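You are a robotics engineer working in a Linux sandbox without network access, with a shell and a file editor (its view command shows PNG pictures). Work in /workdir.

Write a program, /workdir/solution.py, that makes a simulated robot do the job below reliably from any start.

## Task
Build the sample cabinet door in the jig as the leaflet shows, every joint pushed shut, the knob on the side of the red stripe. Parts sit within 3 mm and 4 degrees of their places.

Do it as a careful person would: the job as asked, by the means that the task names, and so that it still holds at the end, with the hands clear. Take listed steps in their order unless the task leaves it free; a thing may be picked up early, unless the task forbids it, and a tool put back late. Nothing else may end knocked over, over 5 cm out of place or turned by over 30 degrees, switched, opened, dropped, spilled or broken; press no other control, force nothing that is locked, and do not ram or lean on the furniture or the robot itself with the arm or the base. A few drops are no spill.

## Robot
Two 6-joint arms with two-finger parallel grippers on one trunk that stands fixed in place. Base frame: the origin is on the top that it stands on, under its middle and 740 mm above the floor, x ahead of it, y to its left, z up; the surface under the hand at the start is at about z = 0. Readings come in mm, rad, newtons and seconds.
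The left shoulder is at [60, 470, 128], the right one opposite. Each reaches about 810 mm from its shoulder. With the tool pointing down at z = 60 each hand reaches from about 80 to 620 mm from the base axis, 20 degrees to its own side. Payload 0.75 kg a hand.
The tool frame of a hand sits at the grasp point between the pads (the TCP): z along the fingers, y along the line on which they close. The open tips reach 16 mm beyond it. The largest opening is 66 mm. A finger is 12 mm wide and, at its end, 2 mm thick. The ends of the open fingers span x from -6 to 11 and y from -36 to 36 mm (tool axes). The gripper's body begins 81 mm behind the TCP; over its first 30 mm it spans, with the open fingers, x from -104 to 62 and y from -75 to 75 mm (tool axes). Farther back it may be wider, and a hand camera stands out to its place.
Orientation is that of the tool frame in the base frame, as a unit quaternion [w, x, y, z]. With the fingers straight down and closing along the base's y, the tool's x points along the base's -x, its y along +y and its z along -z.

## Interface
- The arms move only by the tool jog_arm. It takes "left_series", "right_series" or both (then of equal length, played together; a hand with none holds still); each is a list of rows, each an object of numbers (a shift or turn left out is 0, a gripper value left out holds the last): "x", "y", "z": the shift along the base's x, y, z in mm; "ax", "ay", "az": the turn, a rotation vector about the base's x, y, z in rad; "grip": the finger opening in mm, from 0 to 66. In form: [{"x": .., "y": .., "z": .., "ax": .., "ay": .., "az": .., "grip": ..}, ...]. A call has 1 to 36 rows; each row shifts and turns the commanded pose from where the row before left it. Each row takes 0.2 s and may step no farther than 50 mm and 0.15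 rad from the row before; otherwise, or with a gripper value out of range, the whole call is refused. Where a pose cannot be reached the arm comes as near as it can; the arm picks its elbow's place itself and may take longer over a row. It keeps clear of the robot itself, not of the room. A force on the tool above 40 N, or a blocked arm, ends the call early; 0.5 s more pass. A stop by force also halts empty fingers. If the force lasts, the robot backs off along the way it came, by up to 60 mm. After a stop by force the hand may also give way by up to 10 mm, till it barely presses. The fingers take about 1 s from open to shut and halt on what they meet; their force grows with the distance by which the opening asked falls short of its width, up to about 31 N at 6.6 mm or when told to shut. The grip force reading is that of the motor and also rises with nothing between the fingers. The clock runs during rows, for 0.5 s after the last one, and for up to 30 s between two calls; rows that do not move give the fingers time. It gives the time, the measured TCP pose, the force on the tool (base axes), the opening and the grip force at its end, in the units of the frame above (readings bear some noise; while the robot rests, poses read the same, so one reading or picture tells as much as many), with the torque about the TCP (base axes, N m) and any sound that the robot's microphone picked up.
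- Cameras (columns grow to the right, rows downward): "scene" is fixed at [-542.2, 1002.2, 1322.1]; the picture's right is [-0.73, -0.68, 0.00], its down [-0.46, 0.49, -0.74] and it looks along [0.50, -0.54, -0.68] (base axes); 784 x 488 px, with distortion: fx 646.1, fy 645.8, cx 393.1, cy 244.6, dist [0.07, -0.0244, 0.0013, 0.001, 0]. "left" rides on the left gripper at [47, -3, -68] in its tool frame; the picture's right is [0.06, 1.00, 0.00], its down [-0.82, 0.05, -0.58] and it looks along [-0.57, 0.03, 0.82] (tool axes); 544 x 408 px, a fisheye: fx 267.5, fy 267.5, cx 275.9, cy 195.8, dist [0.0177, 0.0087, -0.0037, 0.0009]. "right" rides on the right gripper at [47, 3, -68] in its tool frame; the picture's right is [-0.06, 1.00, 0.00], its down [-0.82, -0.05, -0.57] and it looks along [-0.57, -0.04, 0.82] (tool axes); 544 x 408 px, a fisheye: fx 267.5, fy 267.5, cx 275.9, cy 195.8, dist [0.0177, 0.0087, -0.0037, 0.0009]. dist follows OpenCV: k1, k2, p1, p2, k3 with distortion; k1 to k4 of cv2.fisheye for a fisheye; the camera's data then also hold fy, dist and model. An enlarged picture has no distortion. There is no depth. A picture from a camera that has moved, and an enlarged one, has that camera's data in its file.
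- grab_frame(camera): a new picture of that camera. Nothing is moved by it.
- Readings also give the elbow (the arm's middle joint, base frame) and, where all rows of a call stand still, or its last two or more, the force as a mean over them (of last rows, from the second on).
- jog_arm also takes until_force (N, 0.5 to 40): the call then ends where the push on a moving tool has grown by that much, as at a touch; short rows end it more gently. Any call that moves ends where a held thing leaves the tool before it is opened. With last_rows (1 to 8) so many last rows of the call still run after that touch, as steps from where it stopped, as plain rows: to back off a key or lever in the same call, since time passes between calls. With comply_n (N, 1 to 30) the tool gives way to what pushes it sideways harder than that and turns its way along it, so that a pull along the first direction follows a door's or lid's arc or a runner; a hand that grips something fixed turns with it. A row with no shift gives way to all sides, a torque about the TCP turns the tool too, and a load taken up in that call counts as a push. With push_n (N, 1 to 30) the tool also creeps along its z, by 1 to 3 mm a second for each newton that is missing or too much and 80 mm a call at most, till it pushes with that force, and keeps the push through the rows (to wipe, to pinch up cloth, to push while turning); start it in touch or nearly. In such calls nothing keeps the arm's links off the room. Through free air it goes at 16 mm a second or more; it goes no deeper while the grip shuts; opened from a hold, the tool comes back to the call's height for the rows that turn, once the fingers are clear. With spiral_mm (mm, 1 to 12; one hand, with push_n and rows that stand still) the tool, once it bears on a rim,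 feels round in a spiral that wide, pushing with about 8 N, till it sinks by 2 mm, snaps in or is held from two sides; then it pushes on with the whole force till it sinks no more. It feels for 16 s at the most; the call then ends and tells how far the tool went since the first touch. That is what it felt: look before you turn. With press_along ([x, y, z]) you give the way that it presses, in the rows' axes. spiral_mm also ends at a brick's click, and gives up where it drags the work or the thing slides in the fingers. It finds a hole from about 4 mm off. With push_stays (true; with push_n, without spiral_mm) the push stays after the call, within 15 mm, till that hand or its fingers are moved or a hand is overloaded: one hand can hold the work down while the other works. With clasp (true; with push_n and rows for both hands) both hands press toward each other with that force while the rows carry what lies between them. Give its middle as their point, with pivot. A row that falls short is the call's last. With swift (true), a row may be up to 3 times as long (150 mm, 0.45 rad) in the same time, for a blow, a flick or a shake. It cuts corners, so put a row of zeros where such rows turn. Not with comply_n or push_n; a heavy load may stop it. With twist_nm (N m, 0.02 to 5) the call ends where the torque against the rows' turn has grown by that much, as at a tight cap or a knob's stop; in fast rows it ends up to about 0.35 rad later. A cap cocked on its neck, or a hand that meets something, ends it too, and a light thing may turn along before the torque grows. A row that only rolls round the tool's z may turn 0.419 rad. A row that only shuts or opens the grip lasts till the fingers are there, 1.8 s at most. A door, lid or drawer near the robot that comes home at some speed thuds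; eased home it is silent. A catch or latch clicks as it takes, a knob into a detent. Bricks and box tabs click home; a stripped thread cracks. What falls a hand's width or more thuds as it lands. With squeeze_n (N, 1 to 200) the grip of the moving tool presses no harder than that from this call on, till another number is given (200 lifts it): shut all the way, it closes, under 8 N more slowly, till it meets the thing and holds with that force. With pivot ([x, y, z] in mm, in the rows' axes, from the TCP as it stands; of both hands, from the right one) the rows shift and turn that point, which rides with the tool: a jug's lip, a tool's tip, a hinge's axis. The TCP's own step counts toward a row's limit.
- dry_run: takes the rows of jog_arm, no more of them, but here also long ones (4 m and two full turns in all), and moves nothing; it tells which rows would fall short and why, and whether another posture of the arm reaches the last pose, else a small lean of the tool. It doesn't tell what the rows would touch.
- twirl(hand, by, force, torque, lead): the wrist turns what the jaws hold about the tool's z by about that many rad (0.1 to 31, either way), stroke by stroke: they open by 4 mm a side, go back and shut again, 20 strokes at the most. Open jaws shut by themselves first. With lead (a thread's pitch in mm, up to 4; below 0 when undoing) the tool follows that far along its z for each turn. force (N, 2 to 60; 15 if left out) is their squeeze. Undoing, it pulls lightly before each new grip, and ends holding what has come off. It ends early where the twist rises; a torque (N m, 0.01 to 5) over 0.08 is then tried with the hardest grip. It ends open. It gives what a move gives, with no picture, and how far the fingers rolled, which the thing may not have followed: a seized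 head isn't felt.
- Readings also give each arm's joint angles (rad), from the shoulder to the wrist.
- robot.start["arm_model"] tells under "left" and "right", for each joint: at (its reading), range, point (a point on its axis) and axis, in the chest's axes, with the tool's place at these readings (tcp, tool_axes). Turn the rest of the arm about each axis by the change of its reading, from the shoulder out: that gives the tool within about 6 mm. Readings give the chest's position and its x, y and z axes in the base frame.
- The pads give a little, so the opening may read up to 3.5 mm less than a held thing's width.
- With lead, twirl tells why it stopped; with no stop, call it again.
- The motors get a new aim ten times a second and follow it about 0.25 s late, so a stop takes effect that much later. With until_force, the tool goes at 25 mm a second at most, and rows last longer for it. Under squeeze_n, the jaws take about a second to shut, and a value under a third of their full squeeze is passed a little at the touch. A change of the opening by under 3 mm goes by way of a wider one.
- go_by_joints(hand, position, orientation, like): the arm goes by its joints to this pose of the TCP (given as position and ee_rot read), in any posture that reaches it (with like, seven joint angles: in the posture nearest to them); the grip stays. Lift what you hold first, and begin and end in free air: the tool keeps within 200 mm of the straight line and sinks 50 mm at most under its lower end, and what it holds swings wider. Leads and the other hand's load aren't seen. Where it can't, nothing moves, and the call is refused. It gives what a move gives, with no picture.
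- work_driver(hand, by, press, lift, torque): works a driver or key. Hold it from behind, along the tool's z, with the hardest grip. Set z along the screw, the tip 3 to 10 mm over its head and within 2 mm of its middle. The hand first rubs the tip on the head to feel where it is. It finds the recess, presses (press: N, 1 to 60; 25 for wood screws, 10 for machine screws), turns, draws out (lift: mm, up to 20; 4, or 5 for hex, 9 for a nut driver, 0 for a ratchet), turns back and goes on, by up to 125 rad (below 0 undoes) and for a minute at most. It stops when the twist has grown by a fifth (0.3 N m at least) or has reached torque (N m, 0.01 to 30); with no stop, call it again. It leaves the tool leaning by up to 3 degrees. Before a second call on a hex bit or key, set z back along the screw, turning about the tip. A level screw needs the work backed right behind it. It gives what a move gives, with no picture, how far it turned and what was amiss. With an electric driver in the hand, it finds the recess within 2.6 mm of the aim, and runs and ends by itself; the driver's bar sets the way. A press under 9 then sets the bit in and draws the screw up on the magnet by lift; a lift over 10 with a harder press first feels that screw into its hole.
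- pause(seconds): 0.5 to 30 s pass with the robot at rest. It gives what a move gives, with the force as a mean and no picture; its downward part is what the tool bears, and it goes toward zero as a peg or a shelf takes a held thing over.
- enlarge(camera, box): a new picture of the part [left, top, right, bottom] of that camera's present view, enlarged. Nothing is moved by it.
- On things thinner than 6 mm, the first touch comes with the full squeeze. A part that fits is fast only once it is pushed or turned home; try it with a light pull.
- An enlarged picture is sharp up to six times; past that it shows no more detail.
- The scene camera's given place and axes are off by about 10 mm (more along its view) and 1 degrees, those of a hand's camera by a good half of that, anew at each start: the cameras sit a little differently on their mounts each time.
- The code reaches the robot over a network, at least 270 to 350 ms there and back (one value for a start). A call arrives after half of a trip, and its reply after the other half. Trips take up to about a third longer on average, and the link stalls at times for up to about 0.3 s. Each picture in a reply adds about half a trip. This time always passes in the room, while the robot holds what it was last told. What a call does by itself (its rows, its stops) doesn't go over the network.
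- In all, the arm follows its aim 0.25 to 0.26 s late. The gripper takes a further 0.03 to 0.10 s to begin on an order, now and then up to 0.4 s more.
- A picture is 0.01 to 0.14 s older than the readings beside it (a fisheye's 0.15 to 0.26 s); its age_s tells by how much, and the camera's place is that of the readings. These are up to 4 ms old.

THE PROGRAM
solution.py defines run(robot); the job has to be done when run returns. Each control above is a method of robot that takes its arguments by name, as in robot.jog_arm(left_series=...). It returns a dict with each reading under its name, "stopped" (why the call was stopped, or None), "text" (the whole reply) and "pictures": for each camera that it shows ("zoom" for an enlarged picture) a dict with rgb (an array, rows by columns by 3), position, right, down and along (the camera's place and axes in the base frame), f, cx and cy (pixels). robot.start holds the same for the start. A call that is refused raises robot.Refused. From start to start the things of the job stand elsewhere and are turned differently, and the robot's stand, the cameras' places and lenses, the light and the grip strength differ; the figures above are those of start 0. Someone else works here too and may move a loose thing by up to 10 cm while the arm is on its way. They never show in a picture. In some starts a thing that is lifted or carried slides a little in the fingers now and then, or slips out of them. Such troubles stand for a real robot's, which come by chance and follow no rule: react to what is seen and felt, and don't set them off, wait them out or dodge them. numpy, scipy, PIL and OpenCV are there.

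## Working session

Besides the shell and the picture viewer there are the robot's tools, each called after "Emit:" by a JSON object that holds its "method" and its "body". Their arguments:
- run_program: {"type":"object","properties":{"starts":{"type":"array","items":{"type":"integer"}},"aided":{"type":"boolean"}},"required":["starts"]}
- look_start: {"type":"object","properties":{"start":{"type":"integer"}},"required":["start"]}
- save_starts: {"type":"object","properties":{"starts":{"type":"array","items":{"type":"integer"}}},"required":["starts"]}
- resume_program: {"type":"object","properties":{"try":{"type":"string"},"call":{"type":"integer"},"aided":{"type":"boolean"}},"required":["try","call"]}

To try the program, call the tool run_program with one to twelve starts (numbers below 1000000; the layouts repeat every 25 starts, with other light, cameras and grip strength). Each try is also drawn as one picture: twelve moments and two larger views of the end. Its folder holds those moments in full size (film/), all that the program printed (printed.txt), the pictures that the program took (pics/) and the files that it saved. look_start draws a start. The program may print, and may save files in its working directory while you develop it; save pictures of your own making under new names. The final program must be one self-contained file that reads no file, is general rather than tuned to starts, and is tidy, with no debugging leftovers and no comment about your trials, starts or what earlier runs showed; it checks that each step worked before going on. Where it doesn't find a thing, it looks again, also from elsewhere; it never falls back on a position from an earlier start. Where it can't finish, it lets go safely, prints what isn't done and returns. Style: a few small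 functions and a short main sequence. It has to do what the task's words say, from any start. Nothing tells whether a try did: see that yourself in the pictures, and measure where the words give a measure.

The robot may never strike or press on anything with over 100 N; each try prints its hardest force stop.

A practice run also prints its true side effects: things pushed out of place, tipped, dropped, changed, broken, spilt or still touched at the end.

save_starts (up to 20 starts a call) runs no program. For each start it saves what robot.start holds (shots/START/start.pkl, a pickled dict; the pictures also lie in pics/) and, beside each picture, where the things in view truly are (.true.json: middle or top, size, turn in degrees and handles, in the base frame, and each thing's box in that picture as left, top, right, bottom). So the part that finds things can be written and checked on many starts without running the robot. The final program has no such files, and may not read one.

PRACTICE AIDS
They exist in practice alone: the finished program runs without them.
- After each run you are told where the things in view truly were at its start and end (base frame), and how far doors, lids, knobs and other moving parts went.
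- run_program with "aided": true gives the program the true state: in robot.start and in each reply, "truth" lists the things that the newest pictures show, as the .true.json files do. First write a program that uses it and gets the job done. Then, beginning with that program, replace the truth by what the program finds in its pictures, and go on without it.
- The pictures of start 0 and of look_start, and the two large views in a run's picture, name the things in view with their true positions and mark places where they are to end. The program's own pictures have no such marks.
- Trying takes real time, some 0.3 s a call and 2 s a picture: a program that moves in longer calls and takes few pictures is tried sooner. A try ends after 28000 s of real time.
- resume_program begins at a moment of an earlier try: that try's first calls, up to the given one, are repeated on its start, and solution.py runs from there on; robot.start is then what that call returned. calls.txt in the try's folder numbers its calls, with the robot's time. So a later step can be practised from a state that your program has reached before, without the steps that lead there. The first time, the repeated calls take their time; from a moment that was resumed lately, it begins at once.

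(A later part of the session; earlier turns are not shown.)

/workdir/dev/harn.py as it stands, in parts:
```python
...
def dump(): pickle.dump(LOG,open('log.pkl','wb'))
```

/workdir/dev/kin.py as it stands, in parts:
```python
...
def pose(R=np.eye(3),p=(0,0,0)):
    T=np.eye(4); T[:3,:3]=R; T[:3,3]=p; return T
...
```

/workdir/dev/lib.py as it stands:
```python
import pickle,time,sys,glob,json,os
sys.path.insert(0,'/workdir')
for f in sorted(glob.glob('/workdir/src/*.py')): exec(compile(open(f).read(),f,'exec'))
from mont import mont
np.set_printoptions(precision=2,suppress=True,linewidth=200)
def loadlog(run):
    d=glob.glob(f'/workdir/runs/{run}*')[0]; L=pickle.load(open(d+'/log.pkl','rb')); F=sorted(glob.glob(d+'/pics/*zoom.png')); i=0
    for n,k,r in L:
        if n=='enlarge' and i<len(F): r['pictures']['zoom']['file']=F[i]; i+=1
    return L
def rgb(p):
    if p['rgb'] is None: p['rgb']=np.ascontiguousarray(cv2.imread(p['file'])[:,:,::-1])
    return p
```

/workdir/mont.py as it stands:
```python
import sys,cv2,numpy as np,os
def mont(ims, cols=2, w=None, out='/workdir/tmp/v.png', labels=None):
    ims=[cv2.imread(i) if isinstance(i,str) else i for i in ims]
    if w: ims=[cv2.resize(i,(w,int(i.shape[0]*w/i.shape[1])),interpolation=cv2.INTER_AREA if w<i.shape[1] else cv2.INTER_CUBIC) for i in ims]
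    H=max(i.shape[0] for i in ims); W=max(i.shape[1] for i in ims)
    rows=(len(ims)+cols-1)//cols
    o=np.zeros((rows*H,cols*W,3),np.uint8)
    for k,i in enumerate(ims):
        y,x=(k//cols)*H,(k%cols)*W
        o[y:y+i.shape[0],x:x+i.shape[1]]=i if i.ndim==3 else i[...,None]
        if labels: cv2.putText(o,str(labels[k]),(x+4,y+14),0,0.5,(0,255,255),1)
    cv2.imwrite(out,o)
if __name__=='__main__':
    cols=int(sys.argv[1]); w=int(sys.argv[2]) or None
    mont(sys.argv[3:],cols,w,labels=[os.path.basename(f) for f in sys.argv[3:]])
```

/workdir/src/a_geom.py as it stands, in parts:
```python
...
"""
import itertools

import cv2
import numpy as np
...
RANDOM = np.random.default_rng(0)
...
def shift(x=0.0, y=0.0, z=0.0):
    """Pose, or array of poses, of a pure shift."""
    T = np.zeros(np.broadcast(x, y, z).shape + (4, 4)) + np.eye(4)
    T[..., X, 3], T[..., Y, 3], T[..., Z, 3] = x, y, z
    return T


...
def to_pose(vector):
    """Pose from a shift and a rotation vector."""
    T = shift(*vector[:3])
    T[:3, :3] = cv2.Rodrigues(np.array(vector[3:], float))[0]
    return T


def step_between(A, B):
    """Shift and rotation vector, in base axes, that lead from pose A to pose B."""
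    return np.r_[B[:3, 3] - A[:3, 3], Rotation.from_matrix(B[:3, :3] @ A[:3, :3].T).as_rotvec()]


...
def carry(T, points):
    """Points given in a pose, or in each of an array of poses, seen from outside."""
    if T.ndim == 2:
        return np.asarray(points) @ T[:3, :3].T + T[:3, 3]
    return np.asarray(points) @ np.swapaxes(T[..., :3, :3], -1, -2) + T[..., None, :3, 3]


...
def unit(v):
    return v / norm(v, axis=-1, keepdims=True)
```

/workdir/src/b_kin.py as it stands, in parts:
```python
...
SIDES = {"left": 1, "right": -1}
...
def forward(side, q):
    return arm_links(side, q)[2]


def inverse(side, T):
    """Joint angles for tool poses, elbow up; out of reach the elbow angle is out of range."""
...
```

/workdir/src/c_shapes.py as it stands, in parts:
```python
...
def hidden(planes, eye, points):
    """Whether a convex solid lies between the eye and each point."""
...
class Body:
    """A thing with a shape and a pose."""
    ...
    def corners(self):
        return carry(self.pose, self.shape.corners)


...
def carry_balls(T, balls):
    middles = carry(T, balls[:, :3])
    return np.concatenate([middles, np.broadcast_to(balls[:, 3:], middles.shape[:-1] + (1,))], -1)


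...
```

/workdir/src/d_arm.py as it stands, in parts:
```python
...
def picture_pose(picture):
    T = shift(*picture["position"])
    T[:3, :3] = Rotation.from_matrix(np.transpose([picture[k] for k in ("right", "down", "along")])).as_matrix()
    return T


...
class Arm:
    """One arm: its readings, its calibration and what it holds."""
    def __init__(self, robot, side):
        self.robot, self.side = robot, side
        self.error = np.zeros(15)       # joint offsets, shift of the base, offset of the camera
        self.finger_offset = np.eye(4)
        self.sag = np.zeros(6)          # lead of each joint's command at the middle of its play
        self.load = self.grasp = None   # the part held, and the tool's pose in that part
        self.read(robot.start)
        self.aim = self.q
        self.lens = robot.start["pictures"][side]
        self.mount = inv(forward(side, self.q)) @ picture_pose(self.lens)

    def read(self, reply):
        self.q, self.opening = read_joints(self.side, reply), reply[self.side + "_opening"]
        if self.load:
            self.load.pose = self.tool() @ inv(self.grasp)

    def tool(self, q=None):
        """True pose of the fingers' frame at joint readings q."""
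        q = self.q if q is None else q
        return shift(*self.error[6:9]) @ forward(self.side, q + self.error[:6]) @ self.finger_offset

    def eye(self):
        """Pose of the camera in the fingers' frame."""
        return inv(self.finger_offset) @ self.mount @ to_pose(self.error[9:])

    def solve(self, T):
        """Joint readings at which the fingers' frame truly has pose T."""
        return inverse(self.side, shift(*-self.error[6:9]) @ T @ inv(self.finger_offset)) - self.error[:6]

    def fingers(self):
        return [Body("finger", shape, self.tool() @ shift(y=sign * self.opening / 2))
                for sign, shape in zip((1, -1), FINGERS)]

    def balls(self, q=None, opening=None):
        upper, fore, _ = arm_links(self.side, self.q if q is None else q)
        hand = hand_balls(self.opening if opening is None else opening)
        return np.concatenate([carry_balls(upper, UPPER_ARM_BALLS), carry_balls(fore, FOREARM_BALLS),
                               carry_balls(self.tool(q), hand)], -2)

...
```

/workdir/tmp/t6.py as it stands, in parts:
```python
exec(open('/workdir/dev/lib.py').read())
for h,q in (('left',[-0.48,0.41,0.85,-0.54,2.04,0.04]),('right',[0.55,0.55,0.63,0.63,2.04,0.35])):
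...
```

View /workdir/tmp/v.png

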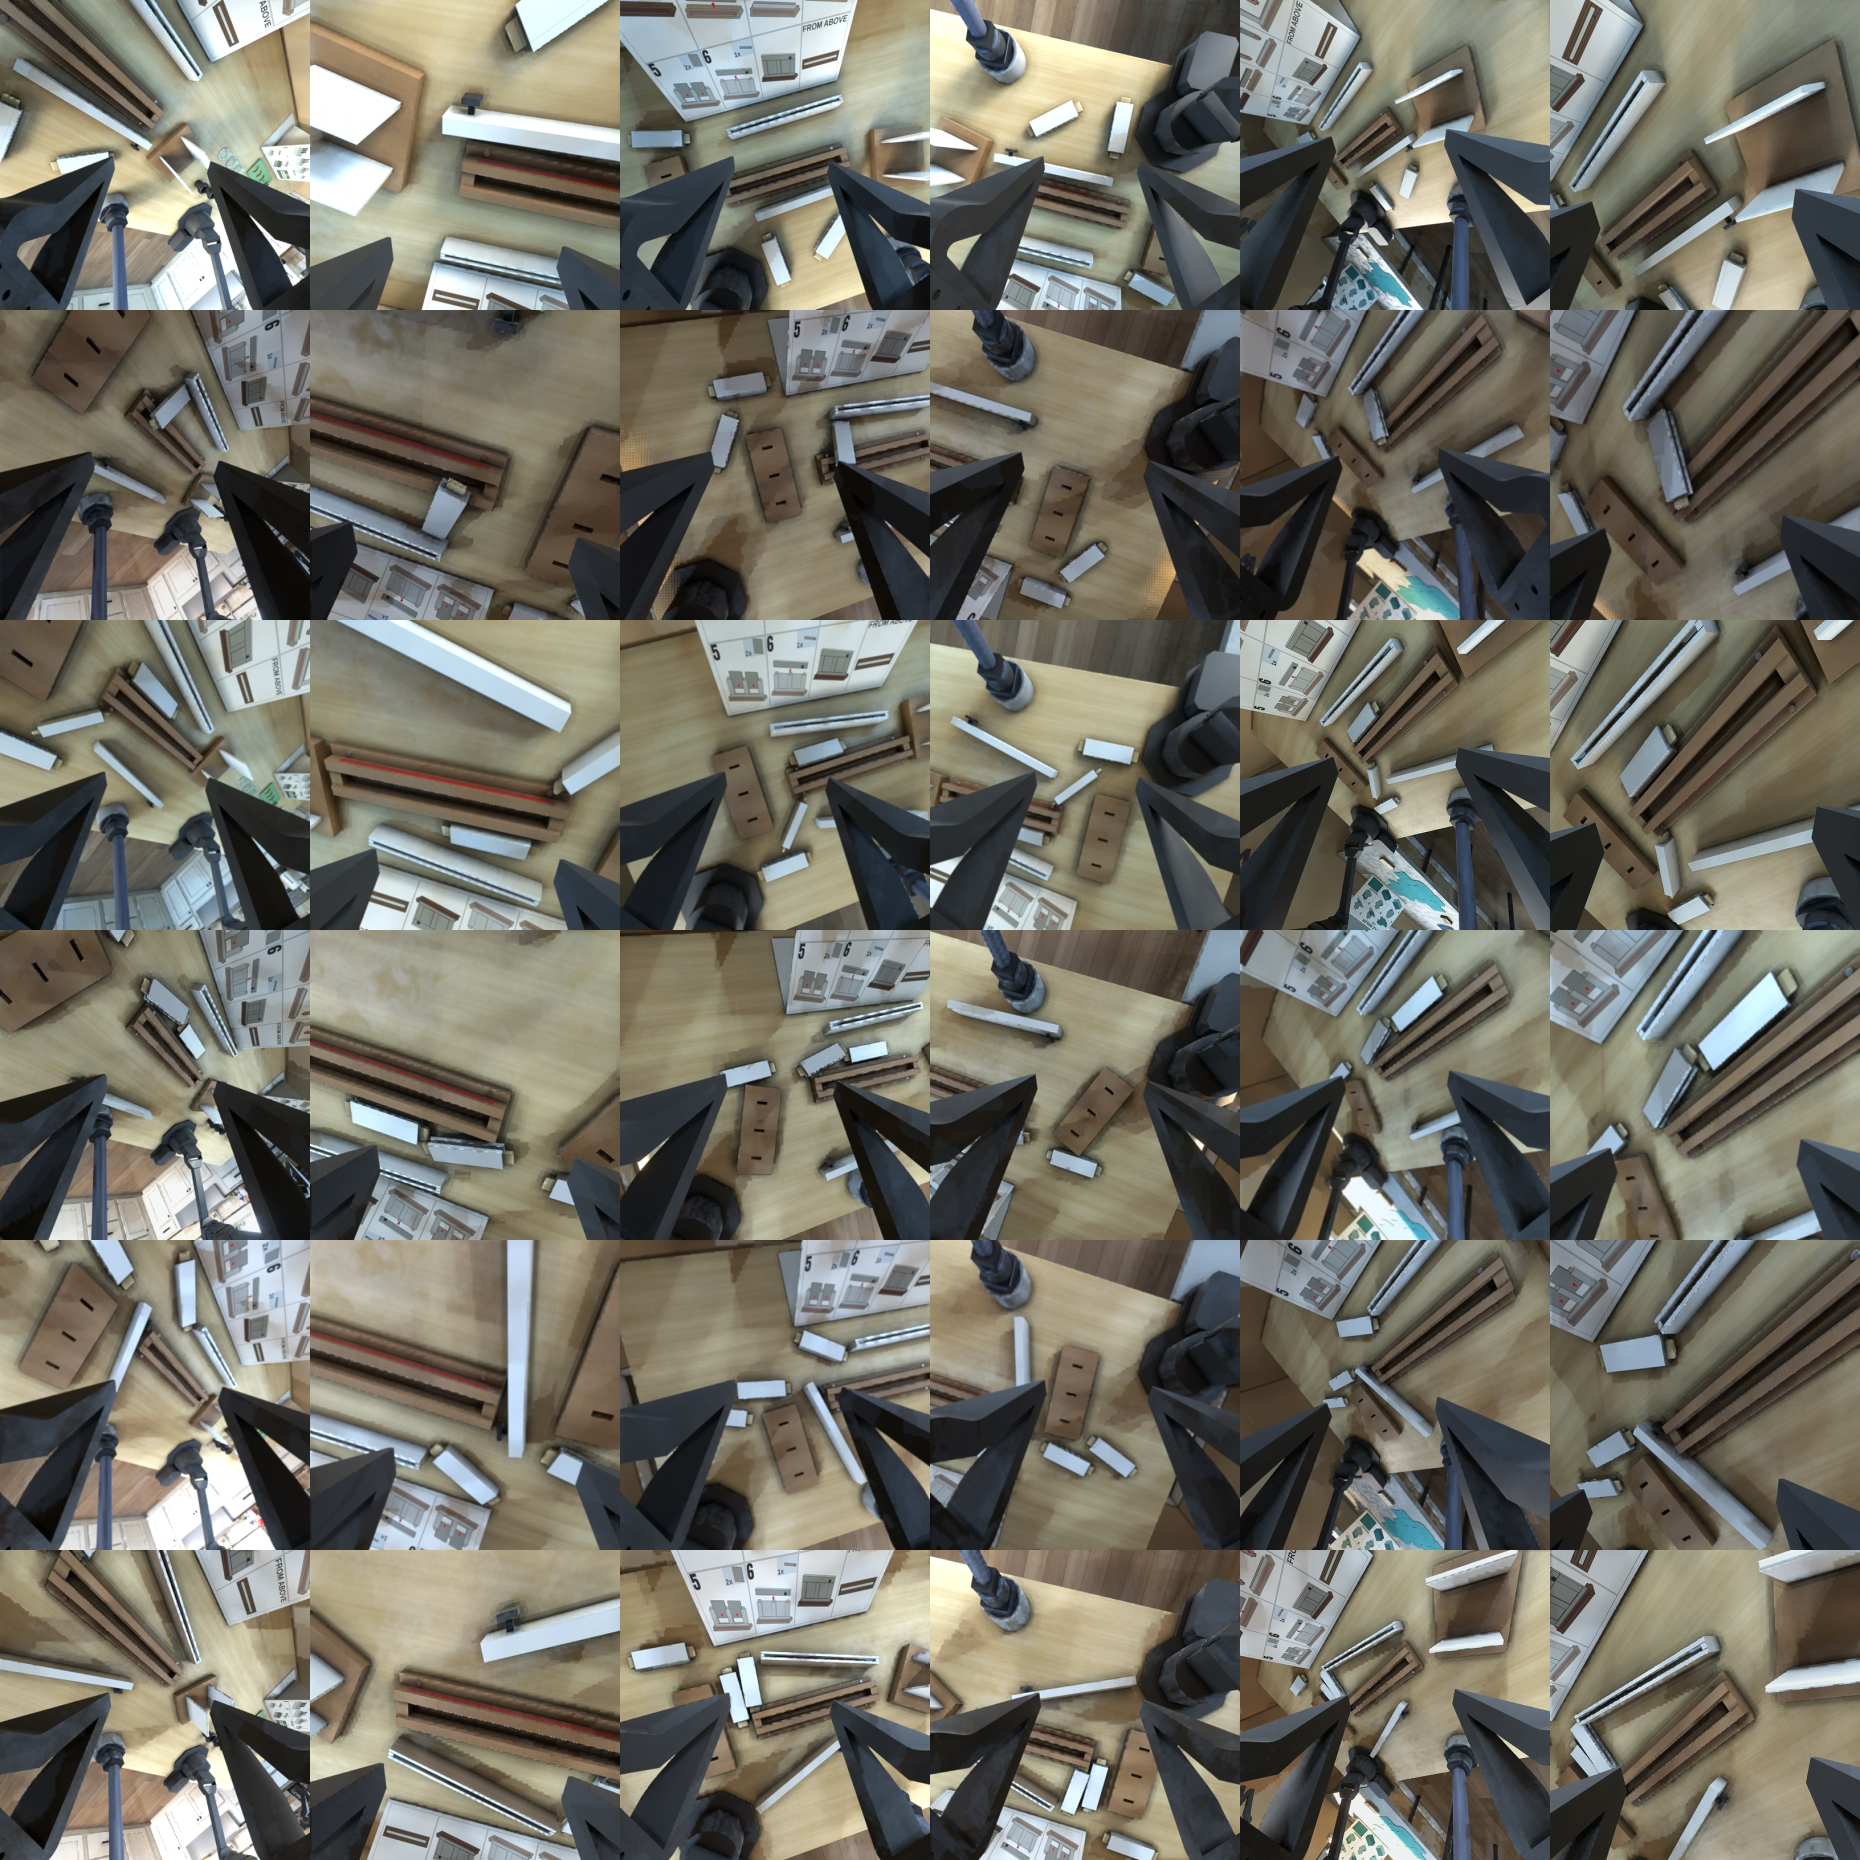

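```bash
cd /workdir && python3 - <<'E'
s=open('src/d_arm.py').read()
s=s.replace('''        self.error = np.zeros(15)       # joint offsets, shift of the base, offset of the camera
        self.finger_offset = np.eye(4)
''','''        self.error = np.zeros(15)       # joint offsets, shift of the base, offset of the fingers
''')
s=s.replace('''        self.mount = inv(forward(side, self.q)) @ picture_pose(self.lens)
''','''        self.mount = inv(forward(side, self.q)) @ picture_pose(self.lens)
        self.eye = self.mount           # the camera's true pose, seen from the fingers
''')
s=s.replace("@ self.finger_offset\n","@ to_pose(self.error[9:])\n").replace('''    def eye(self):
        """Pose of the camera in the fingers' frame."""
        return inv(self.finger_offset) @ self.mount @ to_pose(self.error[9:])

''','').replace('''        return inverse(self.side, shift(*-self.error[6:9]) @ T @ inv(self.finger_offset)) - self.error[:6]''','''        T = shift(*-self.error[6:9]) @ T @ inv(to_pose(self.error[9:]))
        return inverse(self.side, T) - self.error[:6]''')
open('src/d_arm.py','w').write(s)
s=open('src/a_geom.py').read()
s=s.replace("import itertools\n","import itertools\nfrom collections import namedtuple\n")
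open('src/a_geom.py','w').write(s)
E
cat > src/e_view.py <<'E'


# ---------------------------------------------------------------- pictures

class View:
    """An enlarged picture of a hand camera, with the robot masked out."""

    def __init__(self, arm, picture, robot_balls):
        self.arm, self.rgb = arm, picture["rgb"]
        self.image = np.sqrt(self.rgb.astype(np.float32) / 255)
        self.f, self.middle = picture["f"], np.array([picture["cx"], picture["cy"]])
        self.q = inverse(arm.side, picture_pose(picture) @ inv(arm.mount))
        self.pose = arm.tool(self.q) @ arm.eye
        self.free = np.pad(np.ones(np.subtract(self.rgb.shape[:2], 8), np.float32), 4)
        for *spot, radius in carry_balls(inv(self.pose), robot_balls):
            if spot[Z] > radius + 10:
                middle = self.middle + self.f * np.array(spot[:2]) / spot[Z]
                cv2.circle(self.free, middle.astype(int), int(self.f * radius * norm(spot) / spot[Z] ** 2), 0, -1)

    def cover(self, corners):
        """Mask out a convex solid, given by its corners in the camera's frame."""
        pixels = self.middle + self.f * corners[:, :2] / np.maximum(corners[:, 2:], 5)
        outline = cv2.convexHull(pixels.astype(np.int32))
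        cv2.fillConvexPoly(self.free, outline, 0)
        cv2.polylines(self.free, [outline], True, 0, int(self.f / 25))

    def project(self, points):
        local = carry(inv(self.pose), points)
        return self.middle + self.f * local[..., :2] / np.maximum(local[..., 2:], 1e-3)

    def shows(self, points):
        return sample(self.free, self.project(points)) > 0.99


def sample(image, pixels):
    """Image values at an array of pixel positions; zero outside."""
    flat = np.clip(pixels, -9, 9999).reshape(-1, 2).astype(np.float32)
    square = np.resize(flat, (len(flat) // 512 + 1, 512, 2))
    values = cv2.remap(image, square, None, cv2.INTER_LINEAR).reshape((-1,) + image.shape[2:])
    return values[:len(flat)].reshape(pixels.shape[:-1] + image.shape[2:])


# ---------------------------------------------------------------- fitting shapes to edges

# Views and bodies that may move together, by about sigma (3 shifts, 3 turns) in the pivot's axes.
Slack = namedtuple("Slack", "members pivot sigma")
STEPS = np.arange(-18, 19)


class Marks:
    """The pieces of a body's edges that a view shows, and the steps in colour across them."""

    def __init__(self, view, body, solids):
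        self.view, self.body = view, body
        middles, halves = np.moveaxis(body.shape.edges, 1, 0)
        ends = carry(body.pose, np.array([middles - 0.8 * halves, middles + 0.8 * halves]))
        keep = np.flatnonzero(view.shows(ends).all(0))
        for end in ends:
            keep = keep[~hidden(solids, view.pose[:3, 3], end[keep])]
        a, b = view.project(ends[:, keep])
        self.points, self.pixels, self.spans = ends.mean(0)[keep], (a + b) / 2, (b - a) / 2
        self.normals = unit(self.spans[:, ::-1] * [1, -1] + 1e-9)
        self.weights = np.minimum(norm(b - a, axis=1) / 8, 1)

    def rates(self, pivot):
        """Pixels by which each mark moves across its edge as the body moves in the pivot's axes."""
        moved = self.view.project(self.points[:, None] + pivot[:3, :3].T / 100) - self.pixels[:, None]
        rates = (moved * self.normals[:, None]).sum(-1) * 100
        return np.hstack([rates, np.cross(carry(inv(pivot), self.points), rates)])

    def profiles(self, stride):
        """Strength and place of the colour steps across each mark, in strides."""
        across = self.pixels[:, None] + stride * STEPS[:, None] * self.normals[:, None]
        spots = across[:, :, None] + np.linspace(-1, 1, 7)[:, None] * self.spans[:, None, None]
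        colours = sample(cv2.GaussianBlur(self.view.image, (0, 0), stride / 2), spots).mean(2)
        slope = norm(gaussian_filter1d(colours, 0.8, axis=1, order=1), axis=2)
        before, after = np.roll(slope, 1, 1), np.roll(slope, -1, 1)
        peak = (slope > before) & (slope >= after) & (abs(STEPS) < 17) & (sample(self.view.free, across) > 0.99)
        place = STEPS + peak * 0.5 * (after - before) / np.maximum(2 * slope - before - after, 1e-9)
        return peak * np.clip((slope - 0.003) / 0.035, 0, 1) ** 1.3, place


def align(rates, weights, strength, place, done, tries):
    """The motion, in sigmas, that best lays marks on colour steps, from a number of random beginnings."""
    count, size = rates.shape
    moves = RANDOM.normal(0, 1, (tries, size)) * np.linspace(0, 1.3, tries)[:, None]
    products = (rates[:, :, None] * rates[:, None]).reshape(count, -1)
    for blur in (3.0, 2.0, 1.3, 0.9)[0 if tries > 1 else 1:]:
        near, moment = (gaussian_filter1d(a, blur, axis=1) * blur * 2.5 for a in (strength, strength * place))
        for _ in range(3):
            shifts = moves @ rates.T
            at = np.arange(count), np.clip(np.rint(shifts).astype(int) - STEPS[0], 0, len(STEPS) - 1)
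            support = near[at] / (near[at] + 0.25)
            trust = support * weights / (2 * blur ** 2)
            pull = (trust * (moment[at] / (near[at] + 1e-9) - shifts)) @ rates - done - moves
            stiffness = (trust @ products).reshape(-1, size, size) + np.eye(size)
            moves += np.linalg.solve(stiffness, pull[..., None])[..., 0]
    best = np.argmax(support @ weights - ((done + moves) ** 2).sum(1))
    return moves[best], support[best]


def fit(pairs, slacks, bodies, tries=60):
    """Move the slacks so that in each (view, body) pair the body's edges lie on the picture's.

    `bodies` may hide edges. Returns the marks, each with the support that it found.
    """
    done = np.zeros(6 * len(slacks))
    for share in (1, 0.3, 0.1, 0):
        solids = np.vstack([body.planes for body in bodies])
        found = [m for m in (Marks(view, body, solids) for view, body in pairs) if len(m.points) > 3]
        if not found:
            break
        columns = []
        for marks in found:
            rates = np.hstack([marks.rates(s.pivot) * s.sigma * ((marks.body in s.members) - (marks.view in s.members))
                               for s in slacks])
            marks.stride = np.clip(share * np.percentile(norm(rates, axis=1), 80) / 7, 1, 5)
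            columns.append((rates / marks.stride, marks.weights, *marks.profiles(marks.stride)))
        used = np.concatenate([s.sigma for s in slacks]) > 0
        rates, *rest = map(np.concatenate, zip(*columns))
        move = np.zeros_like(done)
        move[used], support = align(rates[:, used], *rest, done[used], tries if share > 0.2 else 1)
        done += move
        for slack, part in zip(slacks, move.reshape(-1, 6)):
            motion = slack.pivot @ to_pose(part * slack.sigma) @ inv(slack.pivot)
            for member in slack.members:
                member.pose = motion @ member.pose
        for marks, part in zip(found, np.split(support, np.cumsum([len(m.points) for m in found]))):
            marks.support = part
    return found


def loose(members, pivot, mm, rad):
    return Slack(members, pivot, np.r_[np.broadcast_to(mm, 3), np.broadcast_to(rad, 3)])


def agreement(found):
    """Share of the marks that lie on an edge of their picture."""
    return sum(m.support @ m.weights for m in found) / (sum(m.weights.sum() for m in found) + 3)
E
cat >> dev/lib.py <<'E'
def draw(v,bodies,scale=2,occ=None):
    im=cv2.resize((v.rgb[:,:,::-1]*(0.75+0.25*v.free[...,None])).astype(np.uint8),None,fx=scale,fy=scale,interpolation=cv2.INTER_CUBIC)
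    sol=np.vstack([b.planes for b in occ or bodies])
    for b in bodies:
        m=Marks(v,b,sol)
        for p,s in zip(m.pixels,m.spans):
            a,c=((p-s*.5+.5)*scale-.5)*16,((p+s*.5+.5)*scale-.5)*16
            cv2.line(im,a.astype(int),c.astype(int),(0,255,0),1,cv2.LINE_AA,4)
    return im
class Fake:
    def __init__(s,L): s.start=L[0][2]
def replay(L,arms):
    """yields (arm, other arm, box, picture, truth) with readings set"""
    for n,k,r in L[1:]:
        if 'left_position' in r:
            for a in arms.values(): a.read(r)
        if n=='enlarge': yield arms[k['camera']],arms['left' if k['camera']=='right' else 'right'],k['box'],rgb(r['pictures']['zoom']),r.get('truth')
SURV=sorted(os.path.basename(d) for d in glob.glob('/workdir/runs/009*')+glob.glob('/workdir/runs/010*'))
E
cat > tmp/t8.py <<'E'
exec(open('/workdir/dev/lib.py').read())
ims=[]
for run in SURV:
    L=loadlog(run); arms={h:Arm(Fake(L),h) for h in SIDES}; V={h:[] for h in SIDES}
    for a,o,b,p,t in replay(L,arms):
        if b[0]==130: v=View(a,p,o.balls()); v.pose=a.eye.copy(); V[a.side].append((v,[Body('f',f.shape,inv(a.tool())@f.pose) for f in a.fingers()]))
    out=[]
    for h in SIDES:
        t=time.time(); vs=[v for v,f in V[h]]; pairs=[(v,b) for v,f in V[h] for b in f]
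        # fingers of other pictures must not hide: give each view its own place
        for i,(v,f) in enumerate(V[h]):
            for m in [v]+f: m.pose=shift(x=0,y=0,z=0)@m.pose
        res=[]
        for v,f in V[h]:
            fo=fit([(v,b) for b in f],[loose([v],v.pose,6,.012)],f); res.append(step_between(arms[h].eye,v.pose)*[1,1,1,57,57,57]); out+=[res[-1].round(1),round(agreement(fo),2)]
            if len(ims)<8: ims.append(draw(v,f,1))
    print(run[4:],*out,round(time.time()-t,2))
mont(ims,4)
E
python3 tmp/t8.py
```

```text
start50 [5.  3.1 7.5 0.4 0.  0. ] 0.55 [ 9.1  6.1 -0.1  0.4  0.   0.3] 0.64 [ 5.4 -0.4 -6.9  0.1  0.2 -0.2] 0.73 [ 5.1 -1.4 -6.2 -0.1  0.2 -0.8] 0.61 0.05
start51 [ 1.3 -1.9 -7.5 -0.   0.7  0.4] 0.74 [ 1.  -1.1 -6.3  0.2  0.6  0.9] 0.56 [0.  1.2 6.7 0.2 0.1 0.1] 0.72 [ 0.   0.2  5.7 -0.2  0.3 -0.4] 0.68 0.05
start52 [-0.8  1.1 -3.1 -0.4  0.2 -0. ] 0.73 [-1.7  2.  -1.8 -0.2  0.4  0.5] 0.6 [ 2.7 -4.1 -5.4  0.1  0.   0.4] 0.72 [ 2.3 -4.9 -5.9 -0.1  0.3 -0.1] 0.64 0.05
start53 [ 6.1 -6.7 -0.4  0.7  0.5 -0.4] 0.69 [ 6.7 -6.4 -0.5  0.7  0.3 -0.1] 0.63 [-3.2  0.2 -5.4  0.6 -0.3  0.5] 0.69 [-3.5 -1.  -5.2  0.2 -0.1 -0.1] 0.61 0.05
start54 [ 5.7  1.3 -3.5 -0.3  0.5  0.4] 0.69 [ 5.1  2.  -2.4 -0.1  0.6  0.8] 0.61 [-2.9  3.4  3.1  0.6  0.4  0.7] 0.72 [-3.3  2.3  3.6  0.3  0.5  0. ] 0.67 0.05
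start55 [-0.  -1.4 -0.5 -0.3  0.4 -1.2] 0.73 [-0.  -0.6 -0.9 -0.1  0.6 -0.7] 0.61 [ 7.3  4.8 -7.8 -0.1  0.5 -0. ] 0.73 [ 8.6  5.5 -8.1  0.2 -0.2  0.1] 0.55 0.05
start56 [ 4.1 -5.6 -5.7  0.   0.  -0.8] 0.71 [ 3.8 -4.9 -4.1  0.1 -0.2 -0.4] 0.59 [ 2.4 -3.  -6.   0.  -0.5 -0.2] 0.74 [ 2.5 -3.8 -7.4 -0.1 -0.2 -0.7] 0.64 0.05
start57 [-10.1   1.6  12.7  -0.4   0.3  -0.2] 0.73 [-9.8  2.4 10.5  0.   0.7  0.2] 0.69 [ 2.2  2.5  0.4  0.  -0.  -0. ] 0.74 [ 2.5  1.6 -0.6 -0.3  0.1 -0.6] 0.66 0.04
start58 [ 4.9 -1.  -6.6  0.   0.2 -0. ] 0.73 [ 5.2 -0.3 -7.1  0.2  0.1  0.4] 0.57 [-0.9  5.1 -1.1  0.   0.1 -0.2] 0.71 [-0.1  4.  -2.8 -0.3  0.1 -0.9] 0.61 0.04
start59 [-0.9 -5.5 -0.4 -0.2  0.5  0.5] 0.73 [-0.7 -4.7 -1.2  0.1  0.6  1. ] 0.66 [-1.3  0.5 -3.5 -0.1  0.1  0.3] 0.71 [-1.6 -0.7 -3.5 -0.4  0.3 -0.3] 0.64 0.05
start60 [10.8 -1.1 -2.7  0.1 -0.1 -0.1] 0.66 [10.6 -0.4 -2.1  0.2 -0.1  0.4] 0.58 [-8.4 -0.7  3.8 -0.5  0.2  0.5] 0.74 [-8.6 -1.6  3.2 -0.9  0.5  0.1] 0.67 0.04
start61 [ 0.9 -0.6  5.9 -0.2  0.5  0.1] 0.68 [0.8 0.5 5.8 0.1 0.5 0.7] 0.65 [-2.2  0.3 -4.4  0.3  0.1 -0.1] 0.71 [-2.2 -0.7 -4.9 -0.   0.3 -0.6] 0.64 0.05
start62 [-7.2 -1.6  7.5 -0.   0.2 -0. ] 0.73 [-7.5 -0.4  7.9  0.5  0.3  0.6] 0.67 [ 6.  -1.3 -3.8 -0.2  0.1  0.7] 0.72 [ 5.9 -2.1 -4.4 -0.3  0.3  0.1] 0.6 0.05
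start63 [-6.7 -1.2  8.9 -0.7  0.1  0.2] 0.54 [-6.9 -2.2 12.   0.1 -0.3 -0.1] 0.72 [-5.9  0.6 11.3  0.4  0.7  0. ] 0.73 [-6.4 -0.5 11.3 -0.1  1.  -0.6] 0.7 0.04
start64 [ 2.4  1.   4.8 -0.2  0.3  0.2] 0.72 [2.7 2.2 4.  0.3 0.3 0.9] 0.59 [ 6.6  0.7 -5.1  0.3 -0.1  0.1] 0.72 [ 6.4  0.1 -5.2  0.1  0.1 -0.3] 0.64 0.05
start66 [-1.5  6.2  5.4  0.3  0.5 -0. ] 0.73 [-2.1  7.3  5.4  0.7  0.9  0.6] 0.67 [-0.4  2.2  3.3  0.3  0.2 -0.1] 0.73 [ 0.3  1.3  1.4 -0.1  0.3 -0.7] 0.66 0.04
start68 [ 6.8  5.1 -6.9 -0.  -0.1 -0.2] 0.66 [ 6.1  5.9 -5.5  0.1 -0.1  0.3] 0.63 [-0.1 -0.9  1.5  0.6 -0.1  0.6] 0.72 [-0.2 -1.6  0.9  0.3  0.2  0.1] 0.66 0.04
start69 [-5.6  6.  -1.5 -0.  -0.   0.4] 0.75 [-5.7  7.  -2.7  0.3  0.3  0.9] 0.63 [ 9.8  2.5 -8.6  0.   0.3  0.1] 0.72 [10.   2.2 -8.3  0.   0.2 -0.2] 0.58 0.05
start70 [ 2.5 -1.9  0.7  0.2  0.2 -0.2] 0.67 [ 2.7 -1.1  0.2  0.4  0.3  0.3] 0.63 [ 2.7  1.1 -5.2  0.5 -0.3 -0.2] 0.73 [ 2.2  0.  -4.5  0.2 -0.1 -0.9] 0.6 0.05
start71 [10.3 -8.5 -4.7 -0.3  0.2 -0.2] 0.39 [ 2.3 -3.7 -4.   0.1 -0.1  0.5] 0.28 [-5.7  4.4 -2.7  0.3 -0.1  0.5] 0.74 [-5.2  3.3 -4.4 -0.1 -0.  -0.2] 0.61 0.05
start72 [-5.5 -4.  -3.8 -0.3  0.2  0.3] 0.74 [-5.7 -3.8 -3.5 -0.2  0.2  0.3] 0.61 [ 5.8 -0.9  3.7  0.5 -0.2 -0. ] 0.71 [ 5.9 -1.5  2.6  0.3  0.1 -0.4] 0.67 0.04
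start73 [-0.5 -7.2 -3.3  0.1  0.2 -0.5] 0.7 [ 0.2 -6.4 -3.3  0.3 -0.1  0.1] 0.6 [ 8.8  8.7  2.7 -0.1 -0.1 -0.1] 0.72 [ 8.5  8.1  3.4 -0.2 -0.1 -0.4] 0.66 0.04
start74 [-1.1  1.7 10.6  0.3 -0.2 -0.7] 0.73 [-1.2  2.7 10.4  0.6 -0.  -0.2] 0.64 [  3.    5.  -12.   -0.3   0.2   1. ] 0.69 [  3.3   4.  -10.2  -0.5  -0.2   0.4] 0.53 0.04
```

View /workdir/tmp/v.png

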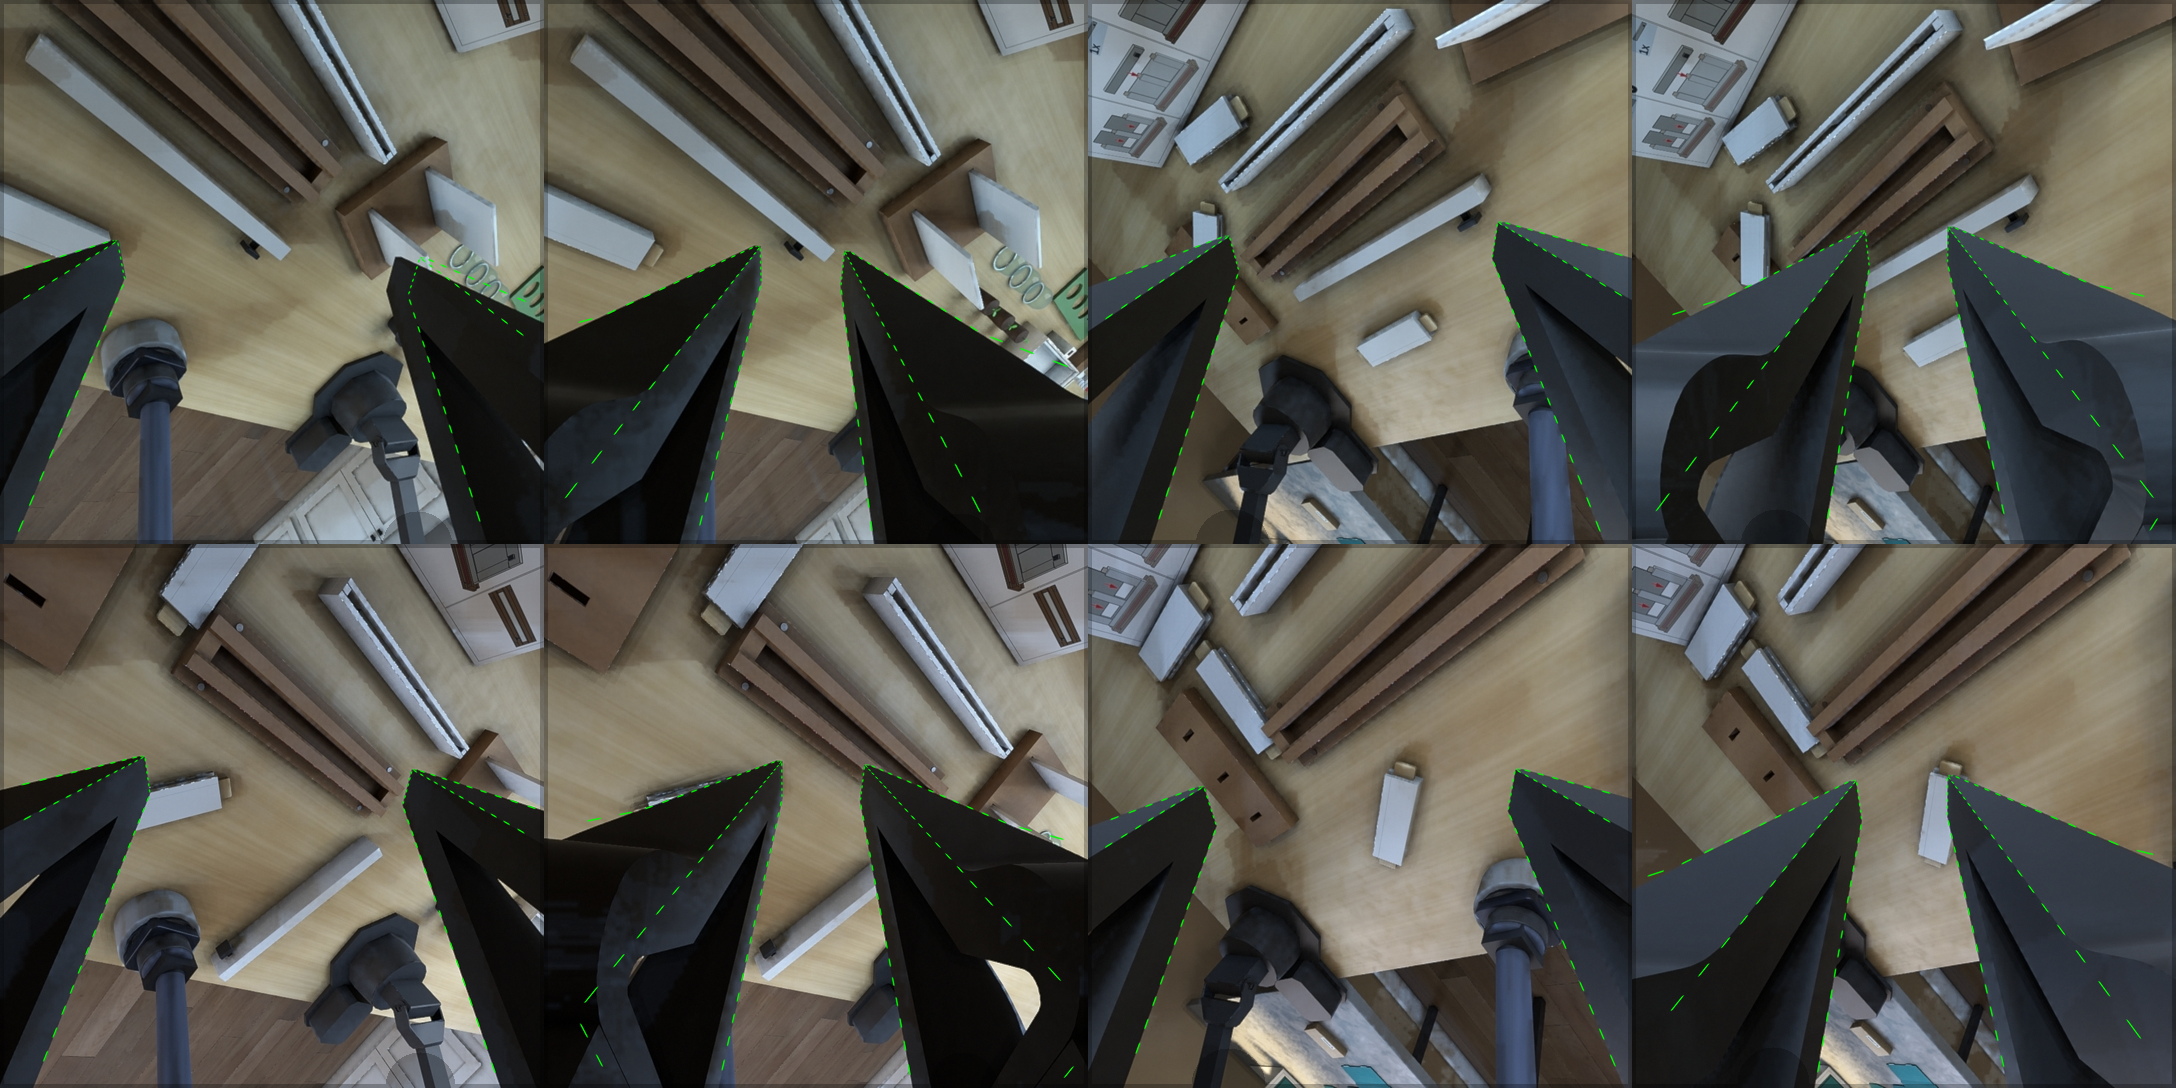

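```bash
cd /workdir && python3 - <<'E'
s=open('src/e_view.py').read()
old=s[s.index('def fit(pairs'):s.index('def loose(')]
new='''def give(slacks, move):
    for slack, part in zip(slacks, move.reshape(-1, 6)):
        motion = slack.pivot @ to_pose(part * slack.sigma) @ inv(slack.pivot)
        for member in slack.members:
            member.pose = motion @ member.pose


def converge(pairs, slacks, bodies, done):
    """Coarse to fine, move the slacks on from `done` till the edges match. Returns marks and a score."""
    used = np.concatenate([s.sigma for s in slacks]) > 0
    give(slacks, done)
    for share in (1, 0.3, 0.1, 0):
        found = [Marks(view, body, np.vstack([b.planes for b in {body, *bodies}])) for view, body in pairs]
        found = [marks for marks in found if len(marks.points) > 3]
        if not found:
            return [], -np.inf
        columns = []
        for marks in found:
            rates = np.hstack([marks.rates(s.pivot) * s.sigma * ((marks.body in s.members) - (marks.view in s.members))
                               for s in slacks])[:, used]
            stride = np.clip(share * np.percentile(norm(rates, axis=1), 80) / 7, 1, 5)
            columns.append((rates / stride, marks.weights, *marks.profiles(stride)))
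        move = np.zeros_like(done)
        move[used], support = align(*map(np.concatenate, zip(*columns)), done[used], 40 if share > 0.2 else 1)
        give(slacks, move)
        done = done + move
    for marks, part in zip(found, np.split(support, np.cumsum([len(m.points) for m in found]))):
        marks.support = part
    return found, sum((m.support - 0.3) @ m.weights for m in found) - done[used] @ done[used]


def fit(pairs, slacks, bodies=(), attempts=2):
    """Move the slacks so that in each (view, body) pair the body's edges lie on the picture's.

    `bodies` may hide edges. Returns the marks, each with the support that it found, and a score.
    """
    members = list({member for slack in slacks for member in slack.members})
    before, results = [member.pose for member in members], []
    for attempt in range(attempts):
        found, score = converge(pairs, slacks, bodies, RANDOM.normal(0, min(attempt, 0.8), 6 * len(slacks)))
        results.append((found, score, [member.pose for member in members]))
        for member, pose in zip(members, before):
            member.pose = pose
    found, score, poses = max(results, key=lambda result: result[1])
    for member, pose in zip(members, poses):
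        member.pose = pose
    return found, score


'''
s=s.replace(old,new)
s=s.replace('''    def cover(self, corners):
        """Mask out a convex solid, given by its corners in the camera's frame."""
        pixels = self.middle + self.f * corners[:, :2] / np.maximum(corners[:, 2:], 5)
        outline = cv2.convexHull(pixels.astype(np.int32))
        cv2.fillConvexPoly(self.free, outline, 0)
        cv2.polylines(self.free, [outline], True, 0, int(self.f / 25))
''','''    def cover(self, finger):
        for corners in carry(inv(self.pose), finger.corners).reshape(2, 8, 3):
            pixels = self.middle + self.f * corners[:, :2] / np.maximum(corners[:, 2:], 5)
            outline = cv2.convexHull(pixels.astype(np.int32))
            cv2.fillConvexPoly(self.free, outline, 0)
            cv2.polylines(self.free, [outline], True, 0, int(self.f / 25))
''')
open('src/e_view.py','w').write(s)
E
cat >> dev/lib.py <<'E'
def survey_views(run):
    L=loadlog(run); arms={h:Arm(Fake(L),h) for h in SIDES}; F={h:[] for h in SIDES}; V=[]; T={}
    for a,o,b,p,t in replay(L,arms):
        for x in t or []: T[(x['name'],round(x['centre'][0]/8),round(x['centre'][1]/8))]=x
        v=View(a,p,np.vstack([o.balls(),a.balls()[:9]]))
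        if b[0]==130:
            v.pose=a.eye; F[a.side]+=[(v,Body('f',f.shape,inv(a.tool())@f.pose)) for f in a.fingers()]
            if len(F[a.side])==4:
                fo,sc=fit(F[a.side],[loose([p[0] for p in F[a.side][::2]],a.eye,7,.008)],attempts=8); a.eye=v.pose; a.fq=agreement(fo)
        else:
            for f in a.fingers(): v.cover(f)
            v.wide=b[0]==95; V.append(v)
    return arms,V,list(T.values())
E
cat > tmp/t9.py <<'E'
exec(open('/workdir/dev/lib.py').read())
ims=[]
xs,ys=np.arange(-40,680,3.),np.arange(-520,700,3.)
for run in SURV:
    arms,V,T=survey_views(run); print(run[-2:],[round(float(a.fq),2) for a in arms.values()],end=' ')
    pickle.dump(({h:a.eye for h,a in arms.items()}),open(f'/workdir/tmp/eye_{run}.pkl','wb'))
    if run[-2:] in('71','74','60','50','57','64'):
      for v in (V[6],V[11]):
        r=np.log(cv2.GaussianBlur(v.rgb,(0,0),1).astype(np.float32)+3); P=np.stack(np.meshgrid(xs[25:-60],ys,[0.]),-1).reshape(-1,3); m=v.shows(P); px=v.project(P[m])
        c1=r[...,2]-r[...,0]; c2=r[...,0]-r[...,1]; c1-=np.median(sample(c1,px)); c2-=np.median(sample(c2,px))
        ims+=[v.rgb[:,:,::-1],np.clip(128+c1*250,0,255).astype(np.uint8)*v.free.astype(np.uint8),np.clip(128+c2*500,0,255).astype(np.uint8)*v.free.astype(np.uint8)]
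mont(ims,6,300)
E
python3 tmp/t9.py
```

```text
50 [0.64, 0.68] 51 [0.66, 0.69] 52 [0.65, 0.68] 53 [0.66, 0.64] 54 [0.65, 0.68] 55 [0.66, 0.63] 56 [0.65, 0.68] 57 [0.67, 0.68] 58 [0.64, 0.63] 59 [0.69, 0.67] 60 [0.61, 0.7] 61 [0.66, 0.67] 62 [0.68, 0.66] 63 [0.68, 0.71] 64 [0.64, 0.68] 66 [0.68, 0.66] 68 [0.64, 0.69] 69 [0.68, 0.65] 70 [0.64, 0.66] 71 [0.65, 0.67] 72 [0.66, 0.67] 73 [0.65, 0.69] 74 [0.67, 0.63] 
```

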